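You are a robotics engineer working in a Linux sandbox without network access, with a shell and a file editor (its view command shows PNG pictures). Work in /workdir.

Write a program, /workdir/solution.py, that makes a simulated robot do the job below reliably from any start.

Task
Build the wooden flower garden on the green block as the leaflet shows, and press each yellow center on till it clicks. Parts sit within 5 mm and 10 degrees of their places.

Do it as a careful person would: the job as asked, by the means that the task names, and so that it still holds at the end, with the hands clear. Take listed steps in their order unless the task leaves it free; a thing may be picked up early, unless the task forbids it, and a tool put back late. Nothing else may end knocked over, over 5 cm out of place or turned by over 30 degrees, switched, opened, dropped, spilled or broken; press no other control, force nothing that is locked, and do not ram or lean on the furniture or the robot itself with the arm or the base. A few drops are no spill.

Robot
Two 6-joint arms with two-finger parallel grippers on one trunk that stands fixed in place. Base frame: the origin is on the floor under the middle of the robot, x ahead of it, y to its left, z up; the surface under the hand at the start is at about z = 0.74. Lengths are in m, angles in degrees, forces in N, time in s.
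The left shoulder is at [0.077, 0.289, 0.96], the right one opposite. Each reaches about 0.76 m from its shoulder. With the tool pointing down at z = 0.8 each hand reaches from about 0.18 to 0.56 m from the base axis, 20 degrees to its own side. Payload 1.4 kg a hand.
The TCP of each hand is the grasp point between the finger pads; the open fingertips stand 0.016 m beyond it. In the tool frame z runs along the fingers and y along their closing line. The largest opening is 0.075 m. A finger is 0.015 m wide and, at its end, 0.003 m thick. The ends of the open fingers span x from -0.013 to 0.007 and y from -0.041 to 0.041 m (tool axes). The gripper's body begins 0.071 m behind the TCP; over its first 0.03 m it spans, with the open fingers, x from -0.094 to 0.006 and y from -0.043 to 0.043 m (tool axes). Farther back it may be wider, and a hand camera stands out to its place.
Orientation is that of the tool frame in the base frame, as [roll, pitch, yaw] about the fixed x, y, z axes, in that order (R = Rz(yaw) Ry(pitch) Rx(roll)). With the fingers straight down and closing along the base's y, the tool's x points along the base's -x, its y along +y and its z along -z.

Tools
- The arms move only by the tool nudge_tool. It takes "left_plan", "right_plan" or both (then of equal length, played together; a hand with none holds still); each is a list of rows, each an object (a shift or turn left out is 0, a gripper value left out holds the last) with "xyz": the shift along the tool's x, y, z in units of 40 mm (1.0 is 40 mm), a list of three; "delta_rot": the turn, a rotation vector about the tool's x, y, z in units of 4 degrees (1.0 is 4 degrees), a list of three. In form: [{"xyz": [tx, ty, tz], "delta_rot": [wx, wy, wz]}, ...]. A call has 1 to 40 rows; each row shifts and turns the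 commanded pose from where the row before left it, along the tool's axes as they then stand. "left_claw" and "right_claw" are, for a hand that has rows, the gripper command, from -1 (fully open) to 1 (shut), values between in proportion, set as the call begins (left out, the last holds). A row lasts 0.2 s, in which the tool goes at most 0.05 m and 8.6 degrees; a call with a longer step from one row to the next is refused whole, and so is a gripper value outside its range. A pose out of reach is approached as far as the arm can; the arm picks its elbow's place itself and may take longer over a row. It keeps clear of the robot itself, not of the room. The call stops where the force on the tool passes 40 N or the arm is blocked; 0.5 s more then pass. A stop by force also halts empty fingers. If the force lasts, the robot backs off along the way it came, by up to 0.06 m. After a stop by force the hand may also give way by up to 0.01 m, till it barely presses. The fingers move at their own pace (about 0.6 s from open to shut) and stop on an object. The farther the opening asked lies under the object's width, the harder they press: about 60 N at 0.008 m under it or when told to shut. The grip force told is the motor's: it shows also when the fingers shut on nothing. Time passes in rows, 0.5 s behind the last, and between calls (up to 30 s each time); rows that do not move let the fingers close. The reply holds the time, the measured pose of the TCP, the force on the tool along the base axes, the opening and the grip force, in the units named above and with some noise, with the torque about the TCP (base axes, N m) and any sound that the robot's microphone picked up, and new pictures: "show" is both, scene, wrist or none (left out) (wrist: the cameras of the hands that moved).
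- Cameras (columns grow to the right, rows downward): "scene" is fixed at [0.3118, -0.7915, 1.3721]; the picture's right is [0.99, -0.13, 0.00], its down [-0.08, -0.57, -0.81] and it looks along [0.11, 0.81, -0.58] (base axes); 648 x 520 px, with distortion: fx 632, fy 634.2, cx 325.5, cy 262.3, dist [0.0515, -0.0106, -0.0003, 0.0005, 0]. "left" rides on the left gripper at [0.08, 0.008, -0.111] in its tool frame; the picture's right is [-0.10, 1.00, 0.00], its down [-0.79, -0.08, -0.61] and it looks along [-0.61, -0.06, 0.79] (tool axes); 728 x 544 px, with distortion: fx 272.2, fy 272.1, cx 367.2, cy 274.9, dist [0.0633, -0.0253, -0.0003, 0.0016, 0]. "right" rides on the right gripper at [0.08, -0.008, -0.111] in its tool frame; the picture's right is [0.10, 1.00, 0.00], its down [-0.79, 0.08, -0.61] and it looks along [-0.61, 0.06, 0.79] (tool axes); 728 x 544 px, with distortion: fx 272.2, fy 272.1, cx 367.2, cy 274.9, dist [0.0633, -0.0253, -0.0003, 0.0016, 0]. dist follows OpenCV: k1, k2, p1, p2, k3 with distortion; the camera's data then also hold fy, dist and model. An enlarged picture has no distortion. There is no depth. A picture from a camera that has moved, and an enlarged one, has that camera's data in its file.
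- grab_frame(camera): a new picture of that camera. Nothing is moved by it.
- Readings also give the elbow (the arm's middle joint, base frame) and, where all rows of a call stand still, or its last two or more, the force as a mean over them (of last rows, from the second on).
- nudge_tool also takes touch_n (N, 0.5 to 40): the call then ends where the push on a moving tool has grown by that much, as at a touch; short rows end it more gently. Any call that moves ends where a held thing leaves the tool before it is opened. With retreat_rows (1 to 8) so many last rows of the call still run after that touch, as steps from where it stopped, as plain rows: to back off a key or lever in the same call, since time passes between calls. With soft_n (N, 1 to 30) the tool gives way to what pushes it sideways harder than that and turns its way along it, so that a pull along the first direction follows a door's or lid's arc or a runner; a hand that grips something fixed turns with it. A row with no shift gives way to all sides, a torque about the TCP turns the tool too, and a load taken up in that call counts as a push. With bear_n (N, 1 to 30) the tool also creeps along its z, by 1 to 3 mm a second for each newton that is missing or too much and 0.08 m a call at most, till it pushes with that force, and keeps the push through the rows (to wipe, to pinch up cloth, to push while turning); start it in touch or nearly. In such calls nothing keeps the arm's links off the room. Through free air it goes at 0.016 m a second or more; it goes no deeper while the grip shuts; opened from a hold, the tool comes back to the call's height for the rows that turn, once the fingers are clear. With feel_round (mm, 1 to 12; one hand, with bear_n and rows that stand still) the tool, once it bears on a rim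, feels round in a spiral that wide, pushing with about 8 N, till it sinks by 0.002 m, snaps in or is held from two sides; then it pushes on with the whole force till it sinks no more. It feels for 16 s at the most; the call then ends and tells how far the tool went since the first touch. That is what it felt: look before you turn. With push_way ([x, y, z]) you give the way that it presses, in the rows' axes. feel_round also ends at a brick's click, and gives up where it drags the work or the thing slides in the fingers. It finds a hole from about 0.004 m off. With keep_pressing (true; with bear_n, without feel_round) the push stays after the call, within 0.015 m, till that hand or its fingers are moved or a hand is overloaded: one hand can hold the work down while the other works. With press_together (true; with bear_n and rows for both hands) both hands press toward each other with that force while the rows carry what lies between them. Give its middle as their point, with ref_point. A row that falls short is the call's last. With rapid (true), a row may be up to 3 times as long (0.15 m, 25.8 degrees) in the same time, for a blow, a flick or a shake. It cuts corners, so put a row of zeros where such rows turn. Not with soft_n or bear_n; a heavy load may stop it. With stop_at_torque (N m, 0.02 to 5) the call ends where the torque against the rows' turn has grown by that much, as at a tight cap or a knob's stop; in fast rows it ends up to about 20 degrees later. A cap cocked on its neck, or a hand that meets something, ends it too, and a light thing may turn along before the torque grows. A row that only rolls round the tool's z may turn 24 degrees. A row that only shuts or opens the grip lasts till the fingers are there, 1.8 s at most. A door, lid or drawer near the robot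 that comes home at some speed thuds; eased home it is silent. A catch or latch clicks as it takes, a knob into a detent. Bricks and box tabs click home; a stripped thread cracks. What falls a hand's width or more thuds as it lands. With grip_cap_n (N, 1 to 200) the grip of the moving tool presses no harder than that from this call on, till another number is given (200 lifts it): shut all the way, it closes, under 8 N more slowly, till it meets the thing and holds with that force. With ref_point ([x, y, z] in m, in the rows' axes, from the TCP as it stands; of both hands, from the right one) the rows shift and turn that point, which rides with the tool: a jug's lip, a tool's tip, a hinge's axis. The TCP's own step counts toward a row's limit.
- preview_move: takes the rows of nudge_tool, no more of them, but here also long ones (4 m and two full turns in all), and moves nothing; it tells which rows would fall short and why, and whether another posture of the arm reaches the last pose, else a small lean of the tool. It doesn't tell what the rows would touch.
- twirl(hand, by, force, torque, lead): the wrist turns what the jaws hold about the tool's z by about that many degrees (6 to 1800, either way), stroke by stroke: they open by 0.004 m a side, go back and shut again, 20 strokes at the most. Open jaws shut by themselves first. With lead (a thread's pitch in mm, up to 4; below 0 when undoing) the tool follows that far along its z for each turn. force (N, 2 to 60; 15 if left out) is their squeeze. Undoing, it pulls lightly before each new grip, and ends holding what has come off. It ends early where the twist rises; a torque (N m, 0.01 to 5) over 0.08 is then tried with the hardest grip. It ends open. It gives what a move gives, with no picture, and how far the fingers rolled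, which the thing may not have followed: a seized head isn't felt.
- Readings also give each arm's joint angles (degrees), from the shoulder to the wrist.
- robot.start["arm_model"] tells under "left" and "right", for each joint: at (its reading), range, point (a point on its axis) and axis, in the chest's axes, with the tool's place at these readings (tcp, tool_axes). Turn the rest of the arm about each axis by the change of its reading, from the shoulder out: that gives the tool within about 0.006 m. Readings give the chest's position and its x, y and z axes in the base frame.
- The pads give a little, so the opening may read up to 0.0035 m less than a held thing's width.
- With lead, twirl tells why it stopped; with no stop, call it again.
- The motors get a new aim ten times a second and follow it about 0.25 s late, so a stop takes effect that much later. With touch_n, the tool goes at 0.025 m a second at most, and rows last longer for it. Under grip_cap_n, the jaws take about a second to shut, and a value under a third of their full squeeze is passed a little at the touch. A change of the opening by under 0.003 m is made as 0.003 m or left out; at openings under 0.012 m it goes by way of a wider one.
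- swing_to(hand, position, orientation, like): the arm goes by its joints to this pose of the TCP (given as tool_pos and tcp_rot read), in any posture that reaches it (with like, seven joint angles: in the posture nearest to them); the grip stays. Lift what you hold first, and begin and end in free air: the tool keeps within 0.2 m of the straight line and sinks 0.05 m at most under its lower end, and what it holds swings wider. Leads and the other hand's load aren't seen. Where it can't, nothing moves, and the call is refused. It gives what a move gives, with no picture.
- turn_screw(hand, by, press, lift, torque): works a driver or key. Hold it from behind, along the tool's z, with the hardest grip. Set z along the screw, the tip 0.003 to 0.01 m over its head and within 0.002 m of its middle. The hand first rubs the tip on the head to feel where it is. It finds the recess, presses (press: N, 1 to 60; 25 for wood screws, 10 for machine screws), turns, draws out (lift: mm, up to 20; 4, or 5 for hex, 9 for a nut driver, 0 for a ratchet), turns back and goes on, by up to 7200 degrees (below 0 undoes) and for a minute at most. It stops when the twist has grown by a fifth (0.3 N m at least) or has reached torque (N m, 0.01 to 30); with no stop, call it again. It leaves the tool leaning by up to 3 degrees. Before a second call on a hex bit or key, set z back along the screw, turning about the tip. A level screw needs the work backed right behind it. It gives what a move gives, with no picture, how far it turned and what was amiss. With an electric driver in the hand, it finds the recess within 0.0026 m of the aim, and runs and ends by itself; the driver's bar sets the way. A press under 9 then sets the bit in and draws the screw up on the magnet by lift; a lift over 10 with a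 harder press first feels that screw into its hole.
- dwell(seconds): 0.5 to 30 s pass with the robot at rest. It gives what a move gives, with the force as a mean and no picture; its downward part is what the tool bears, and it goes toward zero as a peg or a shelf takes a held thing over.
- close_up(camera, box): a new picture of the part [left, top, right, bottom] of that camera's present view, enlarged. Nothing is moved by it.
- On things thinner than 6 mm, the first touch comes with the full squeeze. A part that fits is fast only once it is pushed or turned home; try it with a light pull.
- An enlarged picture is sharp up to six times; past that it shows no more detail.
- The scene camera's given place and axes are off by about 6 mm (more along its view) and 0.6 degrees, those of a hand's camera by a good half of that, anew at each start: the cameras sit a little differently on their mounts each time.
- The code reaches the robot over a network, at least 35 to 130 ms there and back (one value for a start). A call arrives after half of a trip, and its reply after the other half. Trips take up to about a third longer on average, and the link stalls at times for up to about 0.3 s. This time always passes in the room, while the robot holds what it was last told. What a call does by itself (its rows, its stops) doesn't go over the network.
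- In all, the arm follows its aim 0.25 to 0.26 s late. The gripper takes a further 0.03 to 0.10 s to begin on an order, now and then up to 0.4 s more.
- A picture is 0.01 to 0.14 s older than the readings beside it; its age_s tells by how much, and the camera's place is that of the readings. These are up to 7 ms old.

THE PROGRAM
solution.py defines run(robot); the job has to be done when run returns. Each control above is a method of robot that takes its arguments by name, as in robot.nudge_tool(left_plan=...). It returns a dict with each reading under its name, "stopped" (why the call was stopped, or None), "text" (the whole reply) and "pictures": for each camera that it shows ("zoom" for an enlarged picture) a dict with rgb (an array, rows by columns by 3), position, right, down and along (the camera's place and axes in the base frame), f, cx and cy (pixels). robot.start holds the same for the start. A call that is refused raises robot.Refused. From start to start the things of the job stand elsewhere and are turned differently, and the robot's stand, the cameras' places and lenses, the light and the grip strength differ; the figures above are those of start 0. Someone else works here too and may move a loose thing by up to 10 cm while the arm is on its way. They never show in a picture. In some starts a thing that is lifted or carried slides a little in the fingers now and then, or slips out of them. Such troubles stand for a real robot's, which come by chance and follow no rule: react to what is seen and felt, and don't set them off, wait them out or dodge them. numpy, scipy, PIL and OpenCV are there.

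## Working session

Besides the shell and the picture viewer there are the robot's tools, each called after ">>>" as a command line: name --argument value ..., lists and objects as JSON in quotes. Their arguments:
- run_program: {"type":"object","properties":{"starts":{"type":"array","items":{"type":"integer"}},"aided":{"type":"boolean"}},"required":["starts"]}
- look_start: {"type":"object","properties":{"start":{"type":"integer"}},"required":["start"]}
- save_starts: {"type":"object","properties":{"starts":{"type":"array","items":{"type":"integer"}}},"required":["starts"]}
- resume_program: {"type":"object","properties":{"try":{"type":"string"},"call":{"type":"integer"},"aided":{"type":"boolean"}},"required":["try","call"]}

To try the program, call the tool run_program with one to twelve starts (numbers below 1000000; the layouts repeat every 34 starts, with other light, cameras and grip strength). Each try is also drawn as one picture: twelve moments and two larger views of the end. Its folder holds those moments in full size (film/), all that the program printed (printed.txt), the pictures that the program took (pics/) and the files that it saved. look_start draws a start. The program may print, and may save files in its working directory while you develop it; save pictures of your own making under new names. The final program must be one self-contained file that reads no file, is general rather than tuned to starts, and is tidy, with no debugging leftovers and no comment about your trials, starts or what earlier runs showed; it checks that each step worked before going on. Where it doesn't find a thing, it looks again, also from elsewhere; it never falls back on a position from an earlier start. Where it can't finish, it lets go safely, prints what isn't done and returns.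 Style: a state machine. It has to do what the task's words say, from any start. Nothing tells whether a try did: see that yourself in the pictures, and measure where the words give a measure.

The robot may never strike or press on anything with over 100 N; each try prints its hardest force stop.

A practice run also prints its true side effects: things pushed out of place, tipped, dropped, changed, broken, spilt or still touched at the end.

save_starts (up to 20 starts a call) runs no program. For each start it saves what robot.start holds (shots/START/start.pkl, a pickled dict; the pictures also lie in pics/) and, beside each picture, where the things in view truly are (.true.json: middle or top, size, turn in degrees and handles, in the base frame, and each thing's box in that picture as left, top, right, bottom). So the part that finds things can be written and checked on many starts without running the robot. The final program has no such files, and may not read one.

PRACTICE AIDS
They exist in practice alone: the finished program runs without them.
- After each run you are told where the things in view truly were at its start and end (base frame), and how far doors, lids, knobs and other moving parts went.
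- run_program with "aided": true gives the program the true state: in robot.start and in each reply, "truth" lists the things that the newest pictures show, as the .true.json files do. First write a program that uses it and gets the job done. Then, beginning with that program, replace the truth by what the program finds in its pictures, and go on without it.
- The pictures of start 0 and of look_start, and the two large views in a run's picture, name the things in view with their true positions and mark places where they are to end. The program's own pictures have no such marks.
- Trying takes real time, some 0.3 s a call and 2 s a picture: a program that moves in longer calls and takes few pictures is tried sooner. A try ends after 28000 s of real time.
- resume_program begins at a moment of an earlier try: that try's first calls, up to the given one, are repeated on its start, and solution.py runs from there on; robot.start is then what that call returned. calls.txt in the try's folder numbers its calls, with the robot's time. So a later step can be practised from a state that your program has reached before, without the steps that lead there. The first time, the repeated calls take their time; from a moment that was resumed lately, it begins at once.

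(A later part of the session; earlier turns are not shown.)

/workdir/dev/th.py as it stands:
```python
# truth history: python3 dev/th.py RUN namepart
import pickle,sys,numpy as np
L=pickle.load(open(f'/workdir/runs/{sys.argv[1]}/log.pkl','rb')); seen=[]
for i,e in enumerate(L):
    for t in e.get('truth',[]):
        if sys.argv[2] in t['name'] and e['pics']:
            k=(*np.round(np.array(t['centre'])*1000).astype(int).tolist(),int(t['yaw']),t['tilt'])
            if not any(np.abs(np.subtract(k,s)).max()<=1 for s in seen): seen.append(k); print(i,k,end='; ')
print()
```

View /workdir/dev/t1.png

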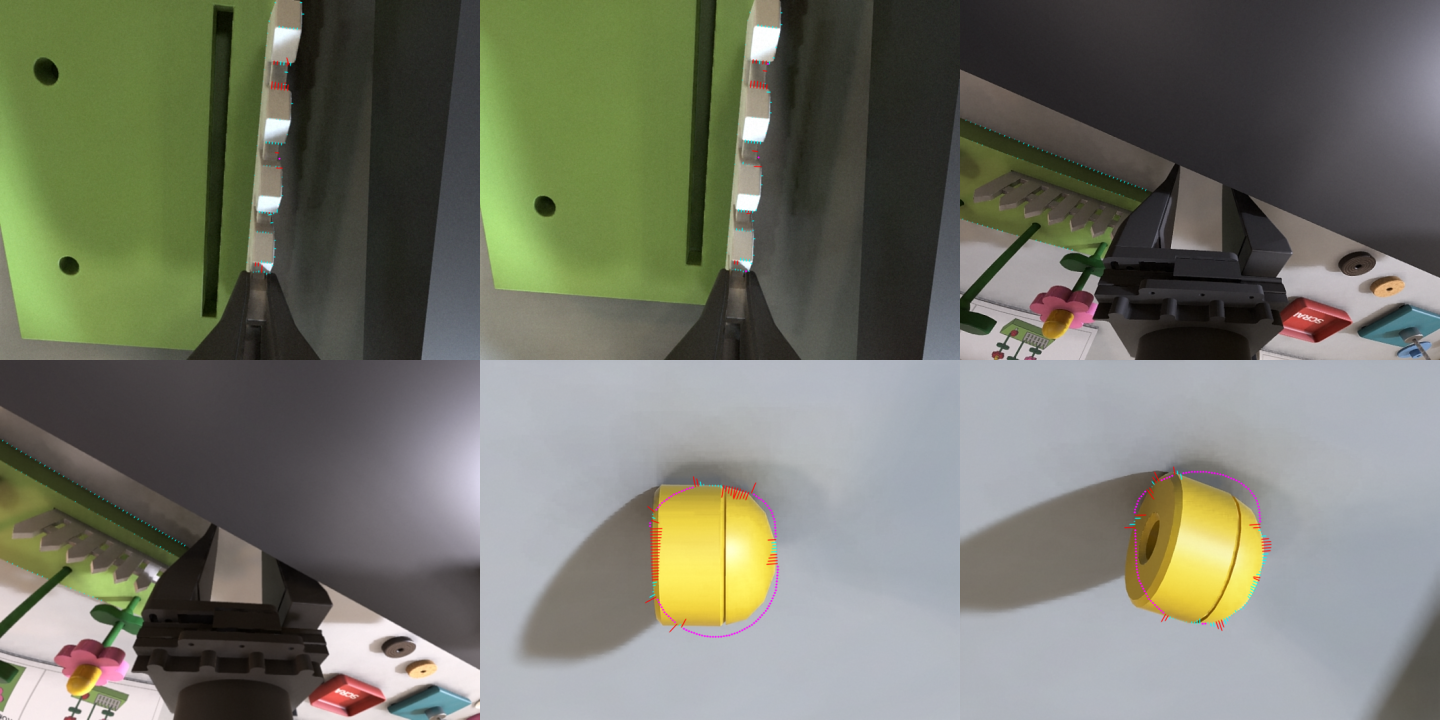

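```bash
cd /workdir && export OMP_NUM_THREADS=1 && python3 dev/th.py 022_start8 leaf | cut -c1-900; python3 dev/th.py 022_start30 leaf | cut -c1-600; awk '/^APPROACH @297/,/^APPROACH @330/' runs/022_start8/trace.txt | cut -c1-140; grep -A12 "^APPROACH @442" runs/022_start11/trace.txt | cut -c1-260; rm -f dev/t1.png; python3 dev/fv.py -w 480 022_start8:220 022_start8:306:leaf 022_start8:309 022_start8:323 022_start30:174 022_start25:936
```

```text
0 (442, 178, 744, 135, 0); 0 (635, 47, 744, 38, 0); 0 (630, -16, 744, -165, 0); 220 (399, 147, 744, 136, 0); 236 (447, -35, 870, 83, 1); 242 (432, -35, 860, 82, 0); 266 (433, -35, 795, 82, 0); 268 (812, -189, 873, -92, 0); 274 (434, -158, 918, -99, 0); 278 (414, -183, 890, -98, 1); 296 (414, -184, 825, -99, 0); 310 (636, 45, 744, 37, 0); 322 (380, 57, 763, 2, 11); 329 (386, 61, 744, 0, 0); 342 (347, 139, 775, -22, 0); 350 (347, 140, 744, -22, 0); 358 (434, -111, 932, -97, 0); 364 (424, -111, 925, -98, 1); 386 (423, -110, 860, -98, 0); 
0 (274, 253, 744, 155, 0); 0 (518, 175, 744, -114, 0); 0 (521, -176, 744, 171, 0); 141 (699, -75, 873, -82, 0); 147 (352, -3, 870, 85, 1); 153 (340, -5, 859, 85, 1); 165 (341, -4, 795, 85, 0); 174 (334, 317, 744, 163, 0); 184 (328, -156, 900, -95, 1); 190 (327, -151, 885, -95, 1); 206 (329, -154, 825, -95, 0); 214 (349, -74, 936, 85, 3); 220 (338, -73, 923, 86, 2); 233 (337, -75, 861, 86, 2); 302 (335, -79, 860, 91, 0); 314 (339, -76, 860, 91, 3); 391 (330, -155, 826, -96, 2); 433 (329, -154, 825, -97, 0); 
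APPROACH @297 t500 leaf left lean 41 x-0 cost 5.9
    #299 fit lawn f272 sup 1.00 n16 d[-0.4 -0.5 -1.0 -0.1 0.1 -0.0] s[1.01 0.29 0.36 0.22 0.14 0.13]
    #299 fit leaf f272 sup 1.00 n87 d[0.4 -0.3 0.2 0.1 -0.0 -0.5] s[0.10 0.45 0.29 0.23 0.21 0.41]
    #300 fit leaf f1533 sup 0.98 n471 d[-0.0 0.1 0.0 -0.3 0.1 -0.1] s[0.03 0.19 0.12 0.17 0.17 0.29]
GRIP @300 t510
    @301 t512 off [629.4 47.8 800.2] F [2.1 -0.2 -0.7] op 74.9 sq 0  
    @302 t513 off [626.0 53.8 798.7] F [0.2 -0.2 -1.3] op 74.9 sq 0  
    @303 t514 off [627.8 52.2 795.3] F [1.6 -0.3 0.3] op 74.9 sq 0  
    @304 t515 off [625.2 52.9 796.5] F [-2.3 0.1 0.5] op 74.9 sq 0  
    @305 t517 off [625.3 49.8 796.6] F [-4.5 1.4 0.3] op 74.9 sq 0  
    @306 t519 off [627.1 47.0 765.9] F [-0.1 0.1 0.5] op 74.9 sq 0  
    #306 fit leaf f272 sup 0.94 n81 d[-1.3 -0.2 -0.3 0.1 -0.0 -0.1] s[0.13 0.39 0.14 0.19 0.16 0.33]
    @307 t521 off [628.0 47.2 764.5] F [-0.2 0.3 1.6] op 0.0 sq 40  
RECOVER @307 t521 the fingers missed the leaf
    #310 fit lawn f272 sup 1.00 n14 d[0.1 -0.2 0.4 -0.0 -0.0 0.0] s[0.64 0.23 0.25 0.18 0.10 0.10]
    #310 fit leaf f272 sup 0.96 n82 d[0.3 -0.5 0.7 -0.0 -0.2 -0.1] s[0.11 0.30 0.12 0.18 0.15 0.30]
CHOOSE @310 t524
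     ##PPPP###PPP####
APPROACH @310 t524 leaf right lean 41 x-24 cost 7.5 RELAY
    #312 FAIL lawn f272 sup 0.00 n0 d[0.0 0.0 0.0 -0.0 0.0 0.0] s[0.72 0.72 0.53 0.16 0.15 0.16]
    #312 fit leaf f272 sup 0.92 n59 d[-0.3 -1.2 -0.6 0.0 0.2 -0.7] s[0.59 0.10 0.36 0.24 0.19 0.32]
    #313 fit leaf f1648 sup 0.86 n294 d[0.0 -0.0 -0.3 0.1 -0.1 0.2] s[0.41 0.04 0.25 0.21 0.11 0.09]
GRIP @313 t535
    @314 t538 off [613.5 30.4 801.2] F [0.0 -0.1 1.3] op 38.4 sq 0  
    @315 t539 off [614.4 23.4 798.2] F [-3.1 -0.6 -0.7] op 38.4 sq 0  
    @316 t540 off [617.8 26.3 800.5] F [1.5 0.7 0.4] op 38.4 sq 0  
    @317 t541 off [607.2 20.9 790.6] F [2.3 2.5 -0.6] op 38.4 sq 0  
    @318 t543 off [612.7 27.3 794.9] F [-0.3 -0.8 0.7] op 38.4 sq 0  
    @319 t545 off [607.8 26.3 756.5] F [-3.2 -2.3 3.7] op 38.4 sq 0  
    #319 fit leaf f272 sup 0.95 n53 d[0.1 1.2 0.0 0.0 0.1 0.1] s[0.53 0.10 0.17 0.24 0.14 0.16]
    @320 t547 off [608.0 25.9 755.9] F [-1.4 -1.1 2.5] op 18.2 sq 58  
    @321 t548 off [-182.1 191.4 -77.9] F [0.2 -0.4 -0.8] op 18.2 sq 58  
CARRY @321 t548
SET_DOWN @322 t553
    #322 fit lawn f272 sup 0.96 n85 d[0.4 0.7 0.2 0.2 0.1 -0.1] s[0.14 0.30 0.16 0.10 0.07 0.09]
    #323 FAIL leaf f1629 sup 0.25 n32 d[0.1 -0.0 0.3 -0.0 0.0 -0.0] s[1.01 1.08 0.68 0.42 1.22 2.90]
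    #323 fit leaf f1629 sup 0.96 n91 d[0.5 0.5 -4.5 -0.3 9.4 1.6] s[1.40 0.11 0.22 0.27 0.17 0.20]
    #323 fit leaf f1629 sup 0.96 n91 d[1.0 0.0 -0.2 -0.1 -0.1 0.1] s[1.32 0.11 0.21 0.26 0.16 0.18]
    @324 t557 off [-165.1 -53.8 -86.1] F [0.9 1.8 -0.1] op 18.2 sq 58  
    @325 t558 off [-164.0 -55.7 -96.7] F [0.4 0.4 0.7] op 18.2 sq 58  
    @326 t560 off [-165.9 -56.0 -116.5] F [0.2 0.3 0.8] op 18.2 sq 58  
    @327 t562 off [-166.3 -56.4 -116.6] F [0.4 -0.6 2.0] op 38.4 sq 0  
    @328 t564 off [349.3 62.5 800.5] F [0.6 -0.7 -0.9] op 38.4 sq 0  
CHOOSE @328 t564
     ##PPPP###PPP####
APPROACH @328 t564 leaf right lean 15 x-0 cost 1.3
    #329 fit lawn f272 sup 0.91 n40 d[0.5 -0.0 -0.1 -0.0 -0.1 -0.1] s[0.09 0.19 0.28 0.11 0.10 0.09]
    #329 fit leaf f272 sup 0.99 n83 d[-1.9 0.7 -0.3 -0.1 -0.0 -0.5] s[0.11 0.30 0.41 0.23 0.23 0.27]
    #330 fit leaf f1646 sup 0.83 n341 d[0.3 0.9 -1.4 0.1 0.0 0.0] s[0.05 0.21 0.29 0.22 0.25 0.21]
GRIP @330 t568
CHOOSE @330 t568
     ##PPPP###PPP####
APPROACH @330 t568 leaf left lean -8 x-16 cost 5.8 RELAY
APPROACH @442 t770 center right lean -8 x1 cost 14.7
    @443 t775 off [195.0 -213.7 843.9] F [0.6 0.2 1.7] op 37.1 sq 0 STOP 
RECOVER @443 t775 the hand ran into something
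    #445 fit lawn f272 sup 0.96 n133 d[0.4 -0.2 -0.3 -0.1 -0.0 -0.1] s[0.15 0.13 0.18 0.08 0.08 0.06]
    #445 fit center f272 sup 0.88 n14 d[-0.1 0.1 -0.0 0.0 0.0 -1.2] s[0.18 0.16 0.28 0.23 0.23 4.16]
CHOOSE @445 t776
     ##PPPPPPPPPPP#PP
APPROACH @445 t776 center right lean -17 x3 cost 17.6
    #447 fit lawn f272 sup 0.87 n116 d[0.2 -0.1 -0.3 -0.1 -0.0 -0.0] s[0.17 0.15 0.19 0.09 0.09 0.06]
    #447 fit center f272 sup 0.91 n20 d[-0.1 -0.1 0.0 -0.0 -0.0 0.3] s[0.15 0.12 0.41 0.28 0.28 4.24]
    #448 fit center f1632 sup 0.95 n127 d[-0.1 -0.1 0.2 -0.1 -0.1 4.4] s[0.09 0.05 0.42 0.25 0.28 1.23]
GRIP @448 t781
    @449 t784 off [193.6 -214.9 798.0] F [1.0 1.2 -0.3] op 37.1 sq 0  
022_start8:220 leaf sup 0.00 n0 [ 0.00  0.00 -0.00 -0.00  0.00  0.00]
022_start8:306:leaf leaf sup 0.94 n81 [-1.31 -0.16 -0.26  0.12 -0.05 -0.13]Traceback (most recent call last):
  File "/workdir/dev/fv.py", line 15, in <module>
    run,n,*nm=a.split(':'); n=int(n); e=log(run)[n]; P=pic('/workdir/runs/'+run,e)
                                                       ~~~^^^^^^^^^^^^^^^^^^^^^^^^
  File "/workdir/dev/devlib.py", line 9, in pic
    p=dict(e['pics'][c] if c else next(iter(e['pics'].values()))); p['rgb']=cv2.imread(f'{run}/{p["file"]}')[:,:,::-1]; return Picture(p)
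                                  ~~~~^^^^^^^^^^^^^^^^^^^^^^^^^^
StopIteration
```

View /workdir/dev/t1.png

```text
The path /workdir/dev/t1.png does not exist. Please provide a valid path.
```

```bash
cd /workdir && wc -l src/*.py && cat src/a_geometry.py src/b_shapes.py
```

```text
  164 src/a_geometry.py
  156 src/b_shapes.py
  239 src/c_vision.py
   59 src/d_belief.py
  141 src/e_arm.py
  123 src/f_things.py
  205 src/g_sight.py
  320 src/h_plan.py
  128 src/i_crew.py
  453 src/j_machine.py
 1988 total
"""Builds the wooden flower garden on the green block, as its leaflet shows.

A state machine takes the parts in the leaflet's order.  Every part is found,
gripped, lined up and checked by fitting its known outline to the pictures of
the hand cameras.  The green block doubles as the target that calibrates the
arms.  Lengths are in m and angles in radians; 4 x 4 matrices are poses.
"""
import collections
import functools
import itertools
import operator

import cv2
import numpy as np
from scipy.ndimage import gaussian_filter1d
from scipy.spatial import ConvexHull, cKDTree
from scipy.spatial.transform import Rotation

MM = 0.001
DEG = np.pi / 180
TABLE = 0.74
UP = np.array([0.0, 0.0, 1.0])
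COST = operator.itemgetter(0)
inv = np.linalg.inv
norm = np.linalg.norm


# --------------------------------------------------------------------------
# Poses and the arms' kinematics
# --------------------------------------------------------------------------

def rot_x(a):
    c, s = np.cos(a), np.sin(a)
    return np.array([[1, 0, 0], [0, c, -s], [0, s, c]])


def rot_y(a):
    c, s = np.cos(a), np.sin(a)
    return np.array([[c, 0, s], [0, 1, 0], [-s, 0, c]])


def rot_z(a):
    c, s = np.cos(a), np.sin(a)
    return np.array([[c, -s, 0], [s, c, 0], [0, 0, 1]])


def pose(place=(0, 0, 0), turn=None):
    T = np.eye(4)
    T[:3, 3] = place
    if turn is not None:
        T[:3, :3] = turn
    return T


def twist_pose(x):
    """The pose of a shift x[:3] and a rotation vector x[3:]."""
    return pose(x[:3], cv2.Rodrigues(np.array(x[3:6], float))[0])


def pose_twist(T):
    return np.r_[T[:3, 3], Rotation.from_matrix(T[:3, :3]).as_rotvec()]


def apply(T, points):
    return np.asarray(points, float) @ T[:3, :3].T + T[:3, 3]


def shifted(T, shift):
    return pose(T[:3, 3] + shift, T[:3, :3])


def yaw_of(T):
    return np.arctan2(T[1, 0], T[0, 0])


def tilt_of(T):
    return np.arccos(np.clip(T[2, 2], -1, 1))


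def wrap(a, period=2 * np.pi):
    return (a + period / 2) % period - period / 2


def unit(v):
    return v / (norm(v, axis=-1, keepdims=True) + 1e-12)


def spread(shift, turn):
    """Covariance of a pose from its sigmas in mm and degrees, along its own axes."""
    return np.diag(np.r_[np.ones(3) * shift * MM, np.ones(3) * turn * DEG] ** 2)


def at_mm(x=0, y=0, z=0, yaw=0):
    return pose(np.array([x, y, z]) * MM, rot_z(yaw))


def carry(T):
    """The matrix that takes a frame's twist over to a second frame, at T within it."""
    R, p = T[:3, :3], T[:3, 3]
    A = np.zeros((6, 6))
    A[:3, :3] = A[3:, 3:] = R.T
    A[:3, 3:] = R.T @ np.cross(np.eye(3), p).T
    return A


def between(A, B, share):
    """The pose that share of the straight way from A to B."""
    return A @ twist_pose(pose_twist(inv(A) @ B) * share)


def tool_turn(heading, lean):
    """Fingers down with the camera facing the heading, then leaned that way."""
    return rot_z(heading) @ rot_y(-lean) @ np.diag([-1.0, 1.0, -1.0])


HEEL, UPPER_ARM, FOREARM, ELBOW_BEND = 0.02, 0.264, 0.25224, 13.76 * DEG
WRIST, HAND, HAND_OFFSET = 0.0739, 0.1664, 0.044
JOINT_LOW = np.array([-75, -30, 26, -88, 15, -118]) * DEG
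JOINT_HIGH = np.array([85, 112, 156, 88, 165, 118]) * DEG


def leeway(q):
    """How far the joint that is nearest to an end of its useful range is from it."""
    return -1.0 if q is None else min((q - JOINT_LOW).min(), (JOINT_HIGH - q).min())


def shoulder(side):
    """Side is 1 for the right arm and -1 for the left."""
    return np.array([0.06, -0.3 * side, 0.96])


def arm_chain(q, side):
    """Places of shoulder, elbow, wrist and hand root, and the tool's pose."""
    swing = rot_z(side * q[0])
    angles = np.cumsum(q[1:4]) - [0, ELBOW_BEND, 0]
    lengths = np.array([UPPER_ARM, FOREARM, WRIST])
    out = np.cumsum(np.r_[HEEL, lengths * np.sin(angles)])
    high = np.cumsum(np.r_[0, lengths * np.cos(angles)])
    joints = shoulder(side) + np.outer(out, swing[:, 0]) + np.outer(high, UP)
    R = swing @ rot_y(angles[2]) @ rot_x(side * (q[4] - np.pi / 2)) @ rot_z(side * q[5])
    return joints, pose(joints[3] + R @ [HAND_OFFSET, 0, HAND], R)


def forward(q, side):
    return arm_chain(q, side)[1]


def inverse(T, side):
    """Joint angles for a tool pose with the elbow up, or None out of reach."""
    R = T[:3, :3]
    root = T[:3, 3] - R @ [HAND_OFFSET, 0, HAND] - shoulder(side)
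    swing = np.arctan2(root[1], root[0])
    M = rot_z(-swing) @ R
    pitch = np.arctan2(M[0, 2], M[2, 2]) % (2 * np.pi)
    out = np.hypot(root[0], root[1]) - HEEL - WRIST * np.sin(pitch)
    high = root[2] - WRIST * np.cos(pitch)
    k = (out ** 2 + high ** 2 - UPPER_ARM ** 2 - FOREARM ** 2) / (2 * UPPER_ARM * FOREARM)
    if abs(k) > 1:
        return None
    bend = np.arccos(k)
    lift = np.arctan2(out, high) - np.arctan2(FOREARM * np.sin(bend), UPPER_ARM + FOREARM * np.cos(bend))
    return np.array([side * swing, lift, bend + ELBOW_BEND, pitch - lift - bend - ELBOW_BEND,
                     np.pi / 2 - side * np.arcsin(M[1, 2]), side * np.arctan2(M[1, 0], M[1, 1])])


# --------------------------------------------------------------------------
# Shapes of the parts and of the hand, as unions of convex lumps (given in mm)
# --------------------------------------------------------------------------

class Shape:
    """Lumps with a colour each.

    A shape with rims has a flat upper face with holes in it.  Ridges are points on edges that run along y.
    """

    def __init__(self, colours, lumps, rims=(), ridges=()):
        self.ridges = np.reshape(ridges, (-1, 3)) * MM
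        pieces = [np.asarray(piece, float) * MM for piece in (*lumps, *rims)]
        self.points = np.vstack(pieces)
        numbers = np.split(np.arange(len(self.points)), np.cumsum([len(piece) for piece in pieces])[:-1])
        self.lumps, self.rims = numbers[:len(lumps)], numbers[len(lumps):]
        self.tops = [lump[self.points[lump, 2] == self.points[lump, 2].max()] for lump in self.lumps if rims]
        self.colours = [colours] * len(lumps) if isinstance(colours, str) else colours
        self.hulls = [ConvexHull(piece) for piece in pieces[:len(lumps)]]
        faces = [np.unique(hull.equations.round(6), axis=0) for hull in self.hulls]
        self.faces, self.firsts = np.vstack(faces), np.cumsum([0] + [len(f) for f in faces[:-1]])
        self.corners = self.points[::1 + len(self.points) // 150]
        self.middle = (self.points.min(0) + self.points.max(0)) / 2
        self.radius = norm(self.points - self.middle, axis=1).max()

    def cloud(self):
        """Points spread over the surface."""
        triangles = np.vstack([hull.points[hull.simplices] for hull in self.hulls])
        shares = np.array([(i, j, 40 - i - j) for i in range(41) for j in range(41 - i)]) / 40
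        points = np.vstack([self.points, (shares @ triangles).reshape(-1, 3)])
        cell = 9 * MM if self.radius > 0.1 else 5 * MM
        return points[np.unique(np.floor(points / cell), axis=0, return_index=True)[1]]

    @functools.lru_cache(maxsize=None)
    def core(self, colour):
        """Points a little way inside the lumps of a colour, towards their tops."""
        lumps = [self.points[lump] for lump, own in zip(self.lumps, self.colours) if own == colour]
        dice = np.random.default_rng(0)
        return np.vstack([dice.dirichlet(np.full(len(lump), 2.5 / len(lump)), 120 // len(lumps)) @ lump * 0.85
                          + lump.mean(0) * 0.15 for lump in lumps])

    def gap(self, points):
        """About how far the nearest of the points is from the shape; negative inside."""
        points = points[norm(points - self.middle, axis=1) < self.radius + 0.04]
        if not len(points):
            return 0.04
        return np.maximum.reduceat(self.faces[:, :3] @ points.T + self.faces[:, 3:], self.firsts).min()

    def hides(self, eye, points, margin, colour=None):
        """Which points an eye cannot see for this shape, grown by a margin.

        Points of the shape's own colour cannot be made out in front of it either.
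        """
        rays = (points - eye) * (4 if colour == self.colours[-1] else 1)
        hidden = norm(np.cross(unit(rays), self.middle - eye), axis=1) < self.radius + margin
        if hidden.any():
            rate = self.faces[:, :3] @ rays[hidden].T + 1e-12
            reach = (margin - self.faces[:, 3] - self.faces[:, :3] @ eye)[:, None] / rate
            enter = np.maximum.reduceat(np.where(rate < 0, reach, 0), self.firsts)
            leave = np.minimum.reduceat(np.where(rate > 0, reach, 1), self.firsts)
            hidden[hidden] = ((enter > 0) & (enter < np.minimum(leave, 1))).any(0)
        return hidden


def turned(profile, at=(0, 0), sides=32):
    """A solid of revolution from (radius, height) pairs."""
    a = np.arange(sides) * 2 * np.pi / sides
    return np.vstack([np.c_[at[0] + r * np.cos(a), at[1] + r * np.sin(a), np.full(sides, z)] for r, z in profile])


def dome(radius, base, rise):
    return [(radius * np.cos(a), base + rise * np.sin(a)) for a in np.linspace(0, 85 * DEG, 7)]


def prism(corners, low, high):
    return np.array([(x, y, z) for z in (low, high) for x, y in corners], float)


def box(xs, ys, zs):
    return np.array(list(itertools.product(xs, ys, zs)), float)


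def stem_shape(height):
    return Shape('green', [turned([(2.5, height - 18), (2.5, height - 1.1), (1.4, height)], sides=20),
                           turned([(3.2, 0), (4, 0.8), (4, height - 18.8), (3.2, height - 18)], sides=20),
                           turned([(7, height - 64), (7, height - 60)], sides=24)])


def blossom_shape(colour):
    petals = [turned([(9.5, 0), (9.5, 9)], (18 * np.cos(a), 18 * np.sin(a)), 24) for a in np.arange(6) * 60 * DEG]
    return Shape(colour, petals + [turned([(18.5, 0), (18.5, 9)], sides=12)], [turned([(2.85, 9)], sides=16)])


def leaf_shape():
    edge = [(29.9, 0), (27.4, 4.1), (22.9, 7.9), (17, 9.9), (10.9, 8.9), (6, 7.35)]
    lobes = [prism([(side * x, flank * y) for x, y in edge for flank in (1, -1)], 0.1, 8.9) for side in (1, -1)]
    waist = prism([(i * x, j * y) for x, y in ((6, 7.35), (0, 7.9)) for i in (1, -1) for j in (1, -1)], 0.1, 8.9)
    return Shape('green', lobes + [waist], [turned([(4.56, 8.9)], sides=16)])


def fence_shape():
    picket = ((-6, 24), (6, 24), (6, 52), (0, 60), (-6, 52))
    pickets = [[(18 * k + x, y, z) for y in (-3, 3) for x, z in picket] for k in range(-3, 4)]
    tops = [(18 * k + x, z) for k in range(-3, 4) for x, z in picket[2:]] + [(-60, 0), (60, 0)] * 3
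    return Shape('white', pickets + [box((-60, 60), (-3, 3), (0, 24)), box((-59, 59), (-2, 2), (39, 46))],
                 ridges=[(x, y, z) for x, z in tops for y in np.linspace(-2, 2, 6)])


# Cuts across a finger: z, x from and to, and its inner and outer face.
FINGER_CUTS = ((16, -4.7, 5.8, 0.2, 2.9), (14.7, -5.9, 6.8, 0.3, 3.1), (-12.5, -32.9, 7.5, 1.5, 6.2),
               (-28, -45.3, 7.4, 2.2, 12.8), (-53.8, -90.4, 7.4, 3.4, 24.9), (-62, -90.4, 7.4, 3.8, 24.9))


@functools.lru_cache(maxsize=None)
def finger_shape(opening, whole):
    """The fingers at an opening in mm, alone or with the whole hand and its camera."""
    def lump(cuts, side):
        return [(x, side * (opening / 2 + y), z) for z, *sizes in cuts for x in sizes[:2] for y in sizes[2:]]

    pieces = (FINGER_CUTS[:3], FINGER_CUTS[2:4], FINGER_CUTS[3:])
    lumps = [lump(cuts, side) for side in (1, -1) for cuts in pieces]
    if opening < 12:  # all is black in the slit between them
        lumps.append([(x, y * opening / 2, z) for z, *sizes in FINGER_CUTS[1:4] for x in sizes[:2] for y in (-1, 1)])
    if whole:
        wide = opening / 2 + 25
        lumps += [box((-94, 8), (-wide, wide), (-72, -56)), box((-94, 6), (-41, 41), (-101, -71)),
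                  box((-100, -12), (-32, 32), (-260, -101)), box((-12, 85), (-16, 16), (-132, -114)),
                  [(x, y, z) for x, z in ((70, -119), (90, -103), (83, -136), (103, -120)) for y in (-25, 25)]]
    return Shape('dark', lumps)


STEM_HOLES = {'short': (-75, 28), 'long': (0, 28), 'middling': (75, 28)}
STEM_HEIGHTS = {'short': 103, 'long': 168, 'middling': 133}
TOADSTOOL_HOLE, FENCE_SLOT = (76, -31), (-35, -35)
HOLDER_PLACES = {'fence': (0, -22), 'long stem': (-75, 22), 'short stem': (-25, 22), 'middling stem': (25, 22)}

LAWN = Shape('lawn', [box((-115, 115), (-55, 55), (-26, 0))],
             [turned([(4.25, 0)], hole, 16) for hole in STEM_HOLES.values()]
             + [turned([(5.2, 0)], TOADSTOOL_HOLE, 16), box((-60.6, 60.6), (-3.36, 3.36), (0,)) + [*FENCE_SLOT, 0]])
HOLDER = Shape('wood', [box((-100, 100), (-40, 40), (-24, 0))], [turned([(5.4, 0)], (75, 22), 16)])
CENTER = Shape('yellow', [turned([(9.2, 0), (9.5, 0.3)] + dome(9.5, 8.5, 8.7), sides=24)])
TOADSTOOL = Shape(['white', 'red'], [turned([(4.2, 0), (5, 0.8), (5, 34)], sides=20),
                                     turned([(15, 33.8)] + dome(16.15, 36.1, 17.5))])
SIGHTLINE = Shape('dark', [np.vstack([box((76, 84), (-10, 10), (-111,)), box((16, 36), (-12, 12), (-30,))])])
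ARM_BASES = Shape('dark', [box((0, 135), (y - 70, y + 70), (860, 995)) for y in (-300, 300)])
TRUNK = np.vstack([box(range(78, 151, 12), range(-240, 241, 12), (860,)),
                   box((150,), range(-240, 241, 12), (824, 836, 848))]) * MM


def body_gap(shape, told):
    """How much nearer to its own body the robot would let a hand come, from a pose that its readings tell."""
    corners = apply(told, shape.corners)
    beyond = corners[shape.corners[:, 0] < 0.02, ::2] - TRUNK.max(0)[::2]  # it does not mind the camera
    return min(norm(np.maximum(beyond, 0), axis=1).min() - 0.014, ARM_BASES.gap(corners))
```

```bash
cd /workdir && cat src/c_vision.py src/d_belief.py
```

```text
# --------------------------------------------------------------------------
# Pictures, and fitting outlines to them
# --------------------------------------------------------------------------

# Hue (degrees) from, to; saturation from, to; and how gradually the saturation counts.
COLOURS = {
    'purple': (-115, -45, 0.26, 1.1, 0.1),
    'pink': (-46, -3, 0.22, 0.64, 0.1),
    'red': (-13, 12, 0.58, 1.1, 0.14),
    'wood': (19, 41, 0.39, 0.72, 0.3),
    'yellow': (33, 64, 0.46, 1.1, 0.15),
    'lawn': (55, 94, 0.30, 1.1, 0.1),
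    'green': (91, 160, 0.22, 1.1, 0.1),
}


def ramp(x, at, width):
    return np.clip(0.5 + (x - at) / width, 0, 1)


def likeness(rgb, colour, lenient=False):
    """From 0 to 1, how well each pixel (floats of 0 to 255) has the named colour, if lenient also in tinted light."""
    hue, sat, value = cv2.split(cv2.cvtColor(np.float32(rgb) / 255, cv2.COLOR_RGB2HSV))
    if colour == 'white':
        return (1 - ramp(sat, 0.35, 0.25)) * ramp(value, 0.2, 0.08)
    if colour in ('dark', 'hole'):
        return 1 - ramp(value, value.min(axis=1, keepdims=True) * 0.5 + value.max(axis=1, keepdims=True) * 0.5, 0.05)
    first, last, pale, vivid, soft = COLOURS[colour]
    if lenient:
        first, last, pale, vivid = first - 13, last + 13, pale * 0.5, vivid + 0.15
    if colour == 'green':  # deep shade turns it olive
        first = first - 34 * (1 - ramp(value, 0.27, 0.16))
    off = np.abs(wrap(hue - (first + last) / 2, 360))
    return ((1 - ramp(off, (last - first) / 2, 6)) * ramp(sat, pale, soft) * (1 - ramp(sat, vivid, 0.1))
            * ramp(value * sat, 0.022, 0.016))


class Picture:
    def __init__(self, data):
        self.rgb = np.float32(data['rgb'])
        self.height, self.width = self.rgb.shape[:2]
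        self.f = data['f']
        self.K = np.array([[self.f, 0, data['cx'] - 0.5], [0, data.get('fy', self.f), data['cy'] - 0.5], [0, 0, 1.0]])
        self.dist = np.array(data.get('dist', np.zeros(5)), float)
        u, _, v = np.linalg.svd(np.array([data['right'], data['down'], data['along']], float).T)
        self.told = pose(data['position'], u @ v)
        self.masks = {}

    def project(self, points):
        """Pixels of points that are given in the camera's frame."""
        depth = np.maximum(points[..., 2], 1e-3)
        x, y = points[..., 0] / depth, points[..., 1] / depth
        r = np.minimum(x * x + y * y, 3.2)
        k1, k2, p1, p2, k3 = self.dist
        gain = 1 + r * (k1 + r * (k2 + r * k3))
        return np.stack([self.K[0, 0] * (x * gain + 2 * p1 * x * y + p2 * (r + 2 * x * x)) + self.K[0, 2],
                         self.K[1, 1] * (y * gain + p1 * (r + 2 * y * y) + 2 * p2 * x * y) + self.K[1, 2]], -1)

    def rays(self, pixels):
        flat = cv2.undistortPointsIter(np.asarray(pixels, float).reshape(-1, 1, 2), self.K, self.dist,
                                       None, None, (3, 25, 1e-6))[:, 0]
        return unit(np.c_[flat, np.ones(len(flat))])

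    def shows(self, pixels, border=3):
        return ((pixels > border).all(-1) & (pixels[..., 0] < self.width - 1 - border)
                & (pixels[..., 1] < self.height - 1 - border))

    def mask(self, colour):
        if colour not in self.masks:
            self.masks[colour] = likeness(cv2.GaussianBlur(self.rgb, (0, 0), 0.7), colour) > 0.5
        return self.masks[colour]

    def edges(self, pixels, normals, reach, colour, crease):
        """Offsets along the normals at which the colour ends, or just changes at a crease; else nan."""
        step, depth = 0.5, int(min(7 + self.f / 150, 18))
        end = np.ceil(reach.max() + depth * step + 1)
        ticks = np.arange(-end, end + 0.1, step)
        grid = np.float32(pixels[:, None] + normals[:, None] * ticks[None, :, None])
        along = np.float32(normals[:, None, ::-1] * [1, -1])
        cuts = sum(cv2.remap(self.rgb, grid + along * k, None, cv2.INTER_LINEAR, borderMode=cv2.BORDER_REPLICATE)
                   for k in (-1, 0, 1)) / 3
        light, change = cuts.sum(2) + 10, colour == 'ridge'
        brightening = np.roll(light, -5, 1) / np.roll(light, 5, 1)
        for lenient in (False, True)[:(colour != 'ridge') + (colour in COLOURS)]:
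            like = likeness(cuts, colour, lenient)
            inside = np.max([np.roll(like, k, 1) for k in range(3, depth + 1)], 0)
            outside = np.mean([np.roll(like, -k, 1) for k in range(4, 8)], 0)
            if colour == 'green':  # the lawn behind a green part is much the lighter
                outside *= 1 - ramp(brightening, 1.35, 0.3)
            if colour == 'lawn' and lenient:  # it tints its own shadow
                outside *= ramp(brightening, 0.5, 0.2)
            step_down = inside - outside * np.where(crease, 0.2, 0.5 if colour == 'white' else 1)[:, None]
            change = np.maximum(change, step_down * (0.6 if lenient else 1))
        slope = norm(gaussian_filter1d(cuts, 1.6, axis=1, order=1), axis=2)
        peak = (slope >= np.roll(slope, 1, 1)) & (slope > np.roll(slope, -1, 1))
        valid = peak & (change > 0.3) & (slope > 1.0) & (np.abs(ticks) <= reach[:, None]) & self.shows(grid, 2)
        score = valid * change * slope * np.exp(-(ticks / reach[:, None]) ** 2)
        rows, best = np.arange(len(pixels)), np.clip(score.argmax(1), 1, len(ticks) - 2)
        before, at, after = (slope[rows, best + k] for k in (-1, 0, 1))
        offset = ticks[best] + step * 0.5 * (before - after) / (before - 2 * at + after - 1e-6)
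        strongest = (slope * (np.abs(ticks - ticks[best, None]) < depth * step * 0.7)).max(1)
        return np.where((score[rows, best] > 0) & (at > 0.6 * strongest), offset, np.nan)


def cone(points):
    """Outline of a convex lump from the origin: corner numbers and outward plane normals."""
    rays = unit(points)
    axis = unit(rays.mean(0))
    across = unit(np.cross(axis, [0.3, 0.9, 0.1]))
    flat = np.c_[rays @ across, rays @ np.cross(axis, across)] / np.maximum(rays @ axis, 0.02)[:, None]
    order = cv2.convexHull(np.float32(flat * 1000), returnPoints=False).ravel()
    normals = unit(np.cross(rays[order], rays[np.roll(order, -1)]))
    return order, normals * -np.sign((normals @ axis).sum())


def covered(points, hulls, margin):
    """Which points (camera frame) lie in line with one of the cones, or within an angle of it."""
    rays, hidden = unit(points), np.zeros(len(points), bool)
    for normals in hulls:
        hidden |= (rays @ normals.T).max(1) < margin
    return hidden


class Outline:
    """Points on the outline of a shape at pose T in a picture's camera frame, where no screen hides it."""

    def __init__(self, picture, shape, T, screens=()):
        corners = apply(T, shape.points)
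        rays = unit(corners)
        groups = [(shape.lumps, shape.colours, False)]
        if T[:3, 2] @ unit(corners.mean(0)) < -0.2:
            groups += [(shape.tops, shape.colours, True), (shape.rims, ['hole'] * len(shape.rims), False)]
        loops, bodies = [], []
        for pieces, colours, crease in groups:
            hulls = [cone(corners[piece]) for piece in pieces]
            bodies = bodies or [normals for _, normals in hulls]
            for k, (order, normals) in enumerate(hulls):
                others = [other for j, (_, other) in enumerate(hulls) if j != k]
                loops.append((pieces[k][order], normals, colours[k], others, crease))
        found = []
        for first, normals, colour, others, crease in loops:
            ends = corners[first], corners[np.roll(first, -1)]
            run = np.r_[0, np.cumsum(norm(rays[first] - rays[np.roll(first, -1)], axis=1))]
            count = int(np.clip(run[-1] * picture.f / (12 if len(shape.ridges) else 4), 14, 500))
            at = (np.arange(count) + 0.5) * run[-1] / count
            edge = np.searchsorted(run, at) - 1
            way = (ends[1] - ends[0])[edge]
            points = ends[0][edge] + way * ((at - run[edge]) / np.diff(run)[edge])[:, None]
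            beside = unit(points) + normals[edge] * 2 / picture.f
            keep = ~covered(beside, others, 0) & (points[:, 2] > 0.015)
            if crease:
                keep &= covered(points, bodies, -1.0 / picture.f)
            found.append((points[keep], way[keep], normals[edge][keep], np.full(keep.sum(), colour, object),
                          np.full(keep.sum(), crease)))
        if len(shape.ridges):
            points = apply(T, shape.ridges[~shape.hides(inv(T)[:3, 3], shape.ridges, -0.2 * MM)])
            way = np.tile(T[:3, 1], (len(points), 1))
            found.append((points, way, unit(np.cross(points, way)), np.full(len(points), 'ridge', object),
                          np.ones(len(points), bool)))
        points, way, normals, colours, creases = (np.concatenate(column) for column in zip(*found))
        pixels = picture.project(points)
        keep = picture.shows(pixels)
        for screen, place in screens:
            back = inv(place)
            keep[keep] = ~screen.hides(back[:3, 3], apply(back, points[keep]), 0.7 * MM + 0.3 / picture.f,
                                       None if shape.colours[-1] == 'dark' else shape.colours[-1])
        points, way, normals = points[keep], way[keep], normals[keep]
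        self.pixels, self.colours, self.creases = pixels[keep], colours[keep], creases[keep]
        self.faint = self.creases | (self.colours != shape.colours[-1])
        across = unit(picture.project(points + 1e-4 * unit(way)) - self.pixels)[:, ::-1] * [1, -1]
        outward = picture.project(points + 1e-4 * normals) - self.pixels
        self.normals = across * np.sign((outward * across).sum(1))[:, None]
        self.picture, self.points, self.T = picture, apply(inv(T), points), T

    def slopes(self):
        """How fast each point moves along its normal with each part of the shape's twist."""
        moved = [self.picture.project(apply(self.T @ twist_pose(step), self.points)) for step in np.eye(6) * 1e-5]
        return ((np.array(moved) - self.pixels) * self.normals).sum(2).T / 1e-5

    def measure(self, reach):
        offsets = np.full(len(self.points), np.nan)
        for colour in set(self.colours):
            own = self.colours == colour
            offsets[own] = self.picture.edges(self.pixels[own], self.normals[own], reach[own], colour,
                                              self.creases[own])
        return offsets


class Fit:
    """The pose T of a shape in the camera's frame that best explains a picture.

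    It weighs in a guess and its covariance, and searches no wider than the covariance
    `scope`.  Afterwards `support` is the share of the outline found where it should be.
    """

    def __init__(self, picture, shape, guess, cov, screens=(), start=None, scope=None):
        self.T = guess if start is None else start
        self.cov, self.support, self.count, self.expected = cov, 0.0, 0, 0
        self.guess, self.trust, self.grain = guess, inv(cov), 0.2 + picture.f / 4000
        self.bevelled = len(shape.ridges) > 0
        for loose in (2.2, 1.3, 0.7, 0.35, 0.15, 0.05, 0.0, 0.0):
            self.outline = Outline(picture, shape, self.T, screens)
            self.expected = len(self.outline.points)
            if self.expected < 6:
                self.support, self.count = 0.0, 0
                return
            slopes = self.outline.slopes()
            doubts = [np.einsum('ij,jk,ik->i', slopes, limit, slopes) for limit in (cov, scope) if limit is not None]
            doubt = np.minimum(np.sqrt(np.min(doubts, 0)), 30) * loose
            self.offsets = self.outline.measure(doubt + 1.5 + 4 * self.grain)
            self.improve(slopes, doubt, 1 if loose else self.support ** 3)

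    def improve(self, slopes, doubt, faith):
        """Robust least squares for the pose and for a slight swelling of the outline."""
        rim = np.isin(self.outline.colours, ('hole', 'ridge'))
        rows = np.c_[slopes, np.where(rim, 0, 0.5 * self.grain)]
        grains = np.where(rim | self.bevelled, 2.0, 1.0) * self.grain
        widths = np.maximum(grains * 1.5, doubt * 0.25)
        seen = np.isfinite(self.offsets)
        offsets = np.where(seen, self.offsets, 0)
        prior = np.eye(7)
        prior[:6, :6] = self.trust
        pull = prior @ np.r_[pose_twist(inv(self.T) @ self.guess), 0]
        step = np.zeros(7)
        for slack in (4, 2, 1.3, 1, 1):
            miss = (offsets - rows @ step) / (widths * slack)
            weight = faith * seen / (2 + len(seen) / 60) / np.maximum(grains, widths / 2) ** 2 / (1 + miss ** 2) ** 1.5
            knowledge = rows.T @ (rows * weight[:, None]) + prior
            step = np.linalg.solve(knowledge, rows.T @ (weight * offsets) + pull)
        self.good = good = seen & (np.abs(offsets - rows @ step) < 3 * grains)
        self.T = self.T @ twist_pose(step)
        self.cov = inv(knowledge)[:6, :6]
        self.count, self.support = int(good.sum()), good.sum() / max((good | ~self.outline.faint).sum(), 1)

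    def confirms(self, points, radius):
        """Whether the outline was found around some points of the shape, as far as they are in sight."""
        found = self.good[norm(self.outline.points[:, None] - points, axis=2).min(1) < radius]
        return found.sum() >= max(4, 0.55 * len(found))

# --------------------------------------------------------------------------
# What the program believes: one Kalman filter over arms, cameras and things
# --------------------------------------------------------------------------

class Belief:
    def __init__(self):
        self.frames, self.cov = [], np.zeros((0, 0))

    def admit(self, frame, size):
        self.frames.append(frame)
        self.cov = np.pad(self.cov, (0, size))
        return slice(len(self.cov) - size, len(self.cov))

    def relation(self, camera, body):
        """The body's pose in the camera's frame, its covariance, and the gain of a sight of it."""
        T = inv(camera.world()) @ body.world()
        levers = body.levers() - carry(T) @ camera.levers()
        cov = levers @ self.cov @ levers.T + spread(0.1, 0.08)
        return T, cov, self.cov @ levers.T @ inv(cov)

    def learn(self, camera, body, fit, for_good=True):
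        """Take in a fit; if not for good, it moves the estimates but makes them no surer."""
        T, cov, gain = self.relation(camera, body)
        step = gain @ pose_twist(inv(T) @ fit.T)
        for frame in self.frames:
            frame.correct(step[frame.slot])
        if for_good:
            self.cov -= gain @ (cov - fit.cov) @ gain.T
            self.cov = (self.cov + self.cov.T) / 2


class Frame:
    """An uncertain pose within a parent frame, or within the base frame."""

    def __init__(self, belief, size=6):
        self.belief, self.slot = belief, belief.admit(self, size)
        self.parent, self.local = None, np.eye(4)

    def put(self, parent, local, cov):
        """Forget what was known and start again from this pose."""
        self.parent, self.local = parent, local
        self.belief.cov[self.slot, :] = self.belief.cov[:, self.slot] = 0
        self.doubt(cov)

    def doubt(self, cov):
        self.belief.cov[self.slot, self.slot] += cov

    def world(self):
        return self.parent.world() @ self.local if self.parent else self.local

    def levers(self):
        """How this frame's twist depends on all that the filter estimates."""
        levers = carry(self.local) @ self.parent.levers() if self.parent else np.zeros((6, len(self.belief.cov)))
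        levers[:, self.slot] += np.eye(6)
        return levers

    def correct(self, step):
        self.local = self.local @ twist_pose(step)
```

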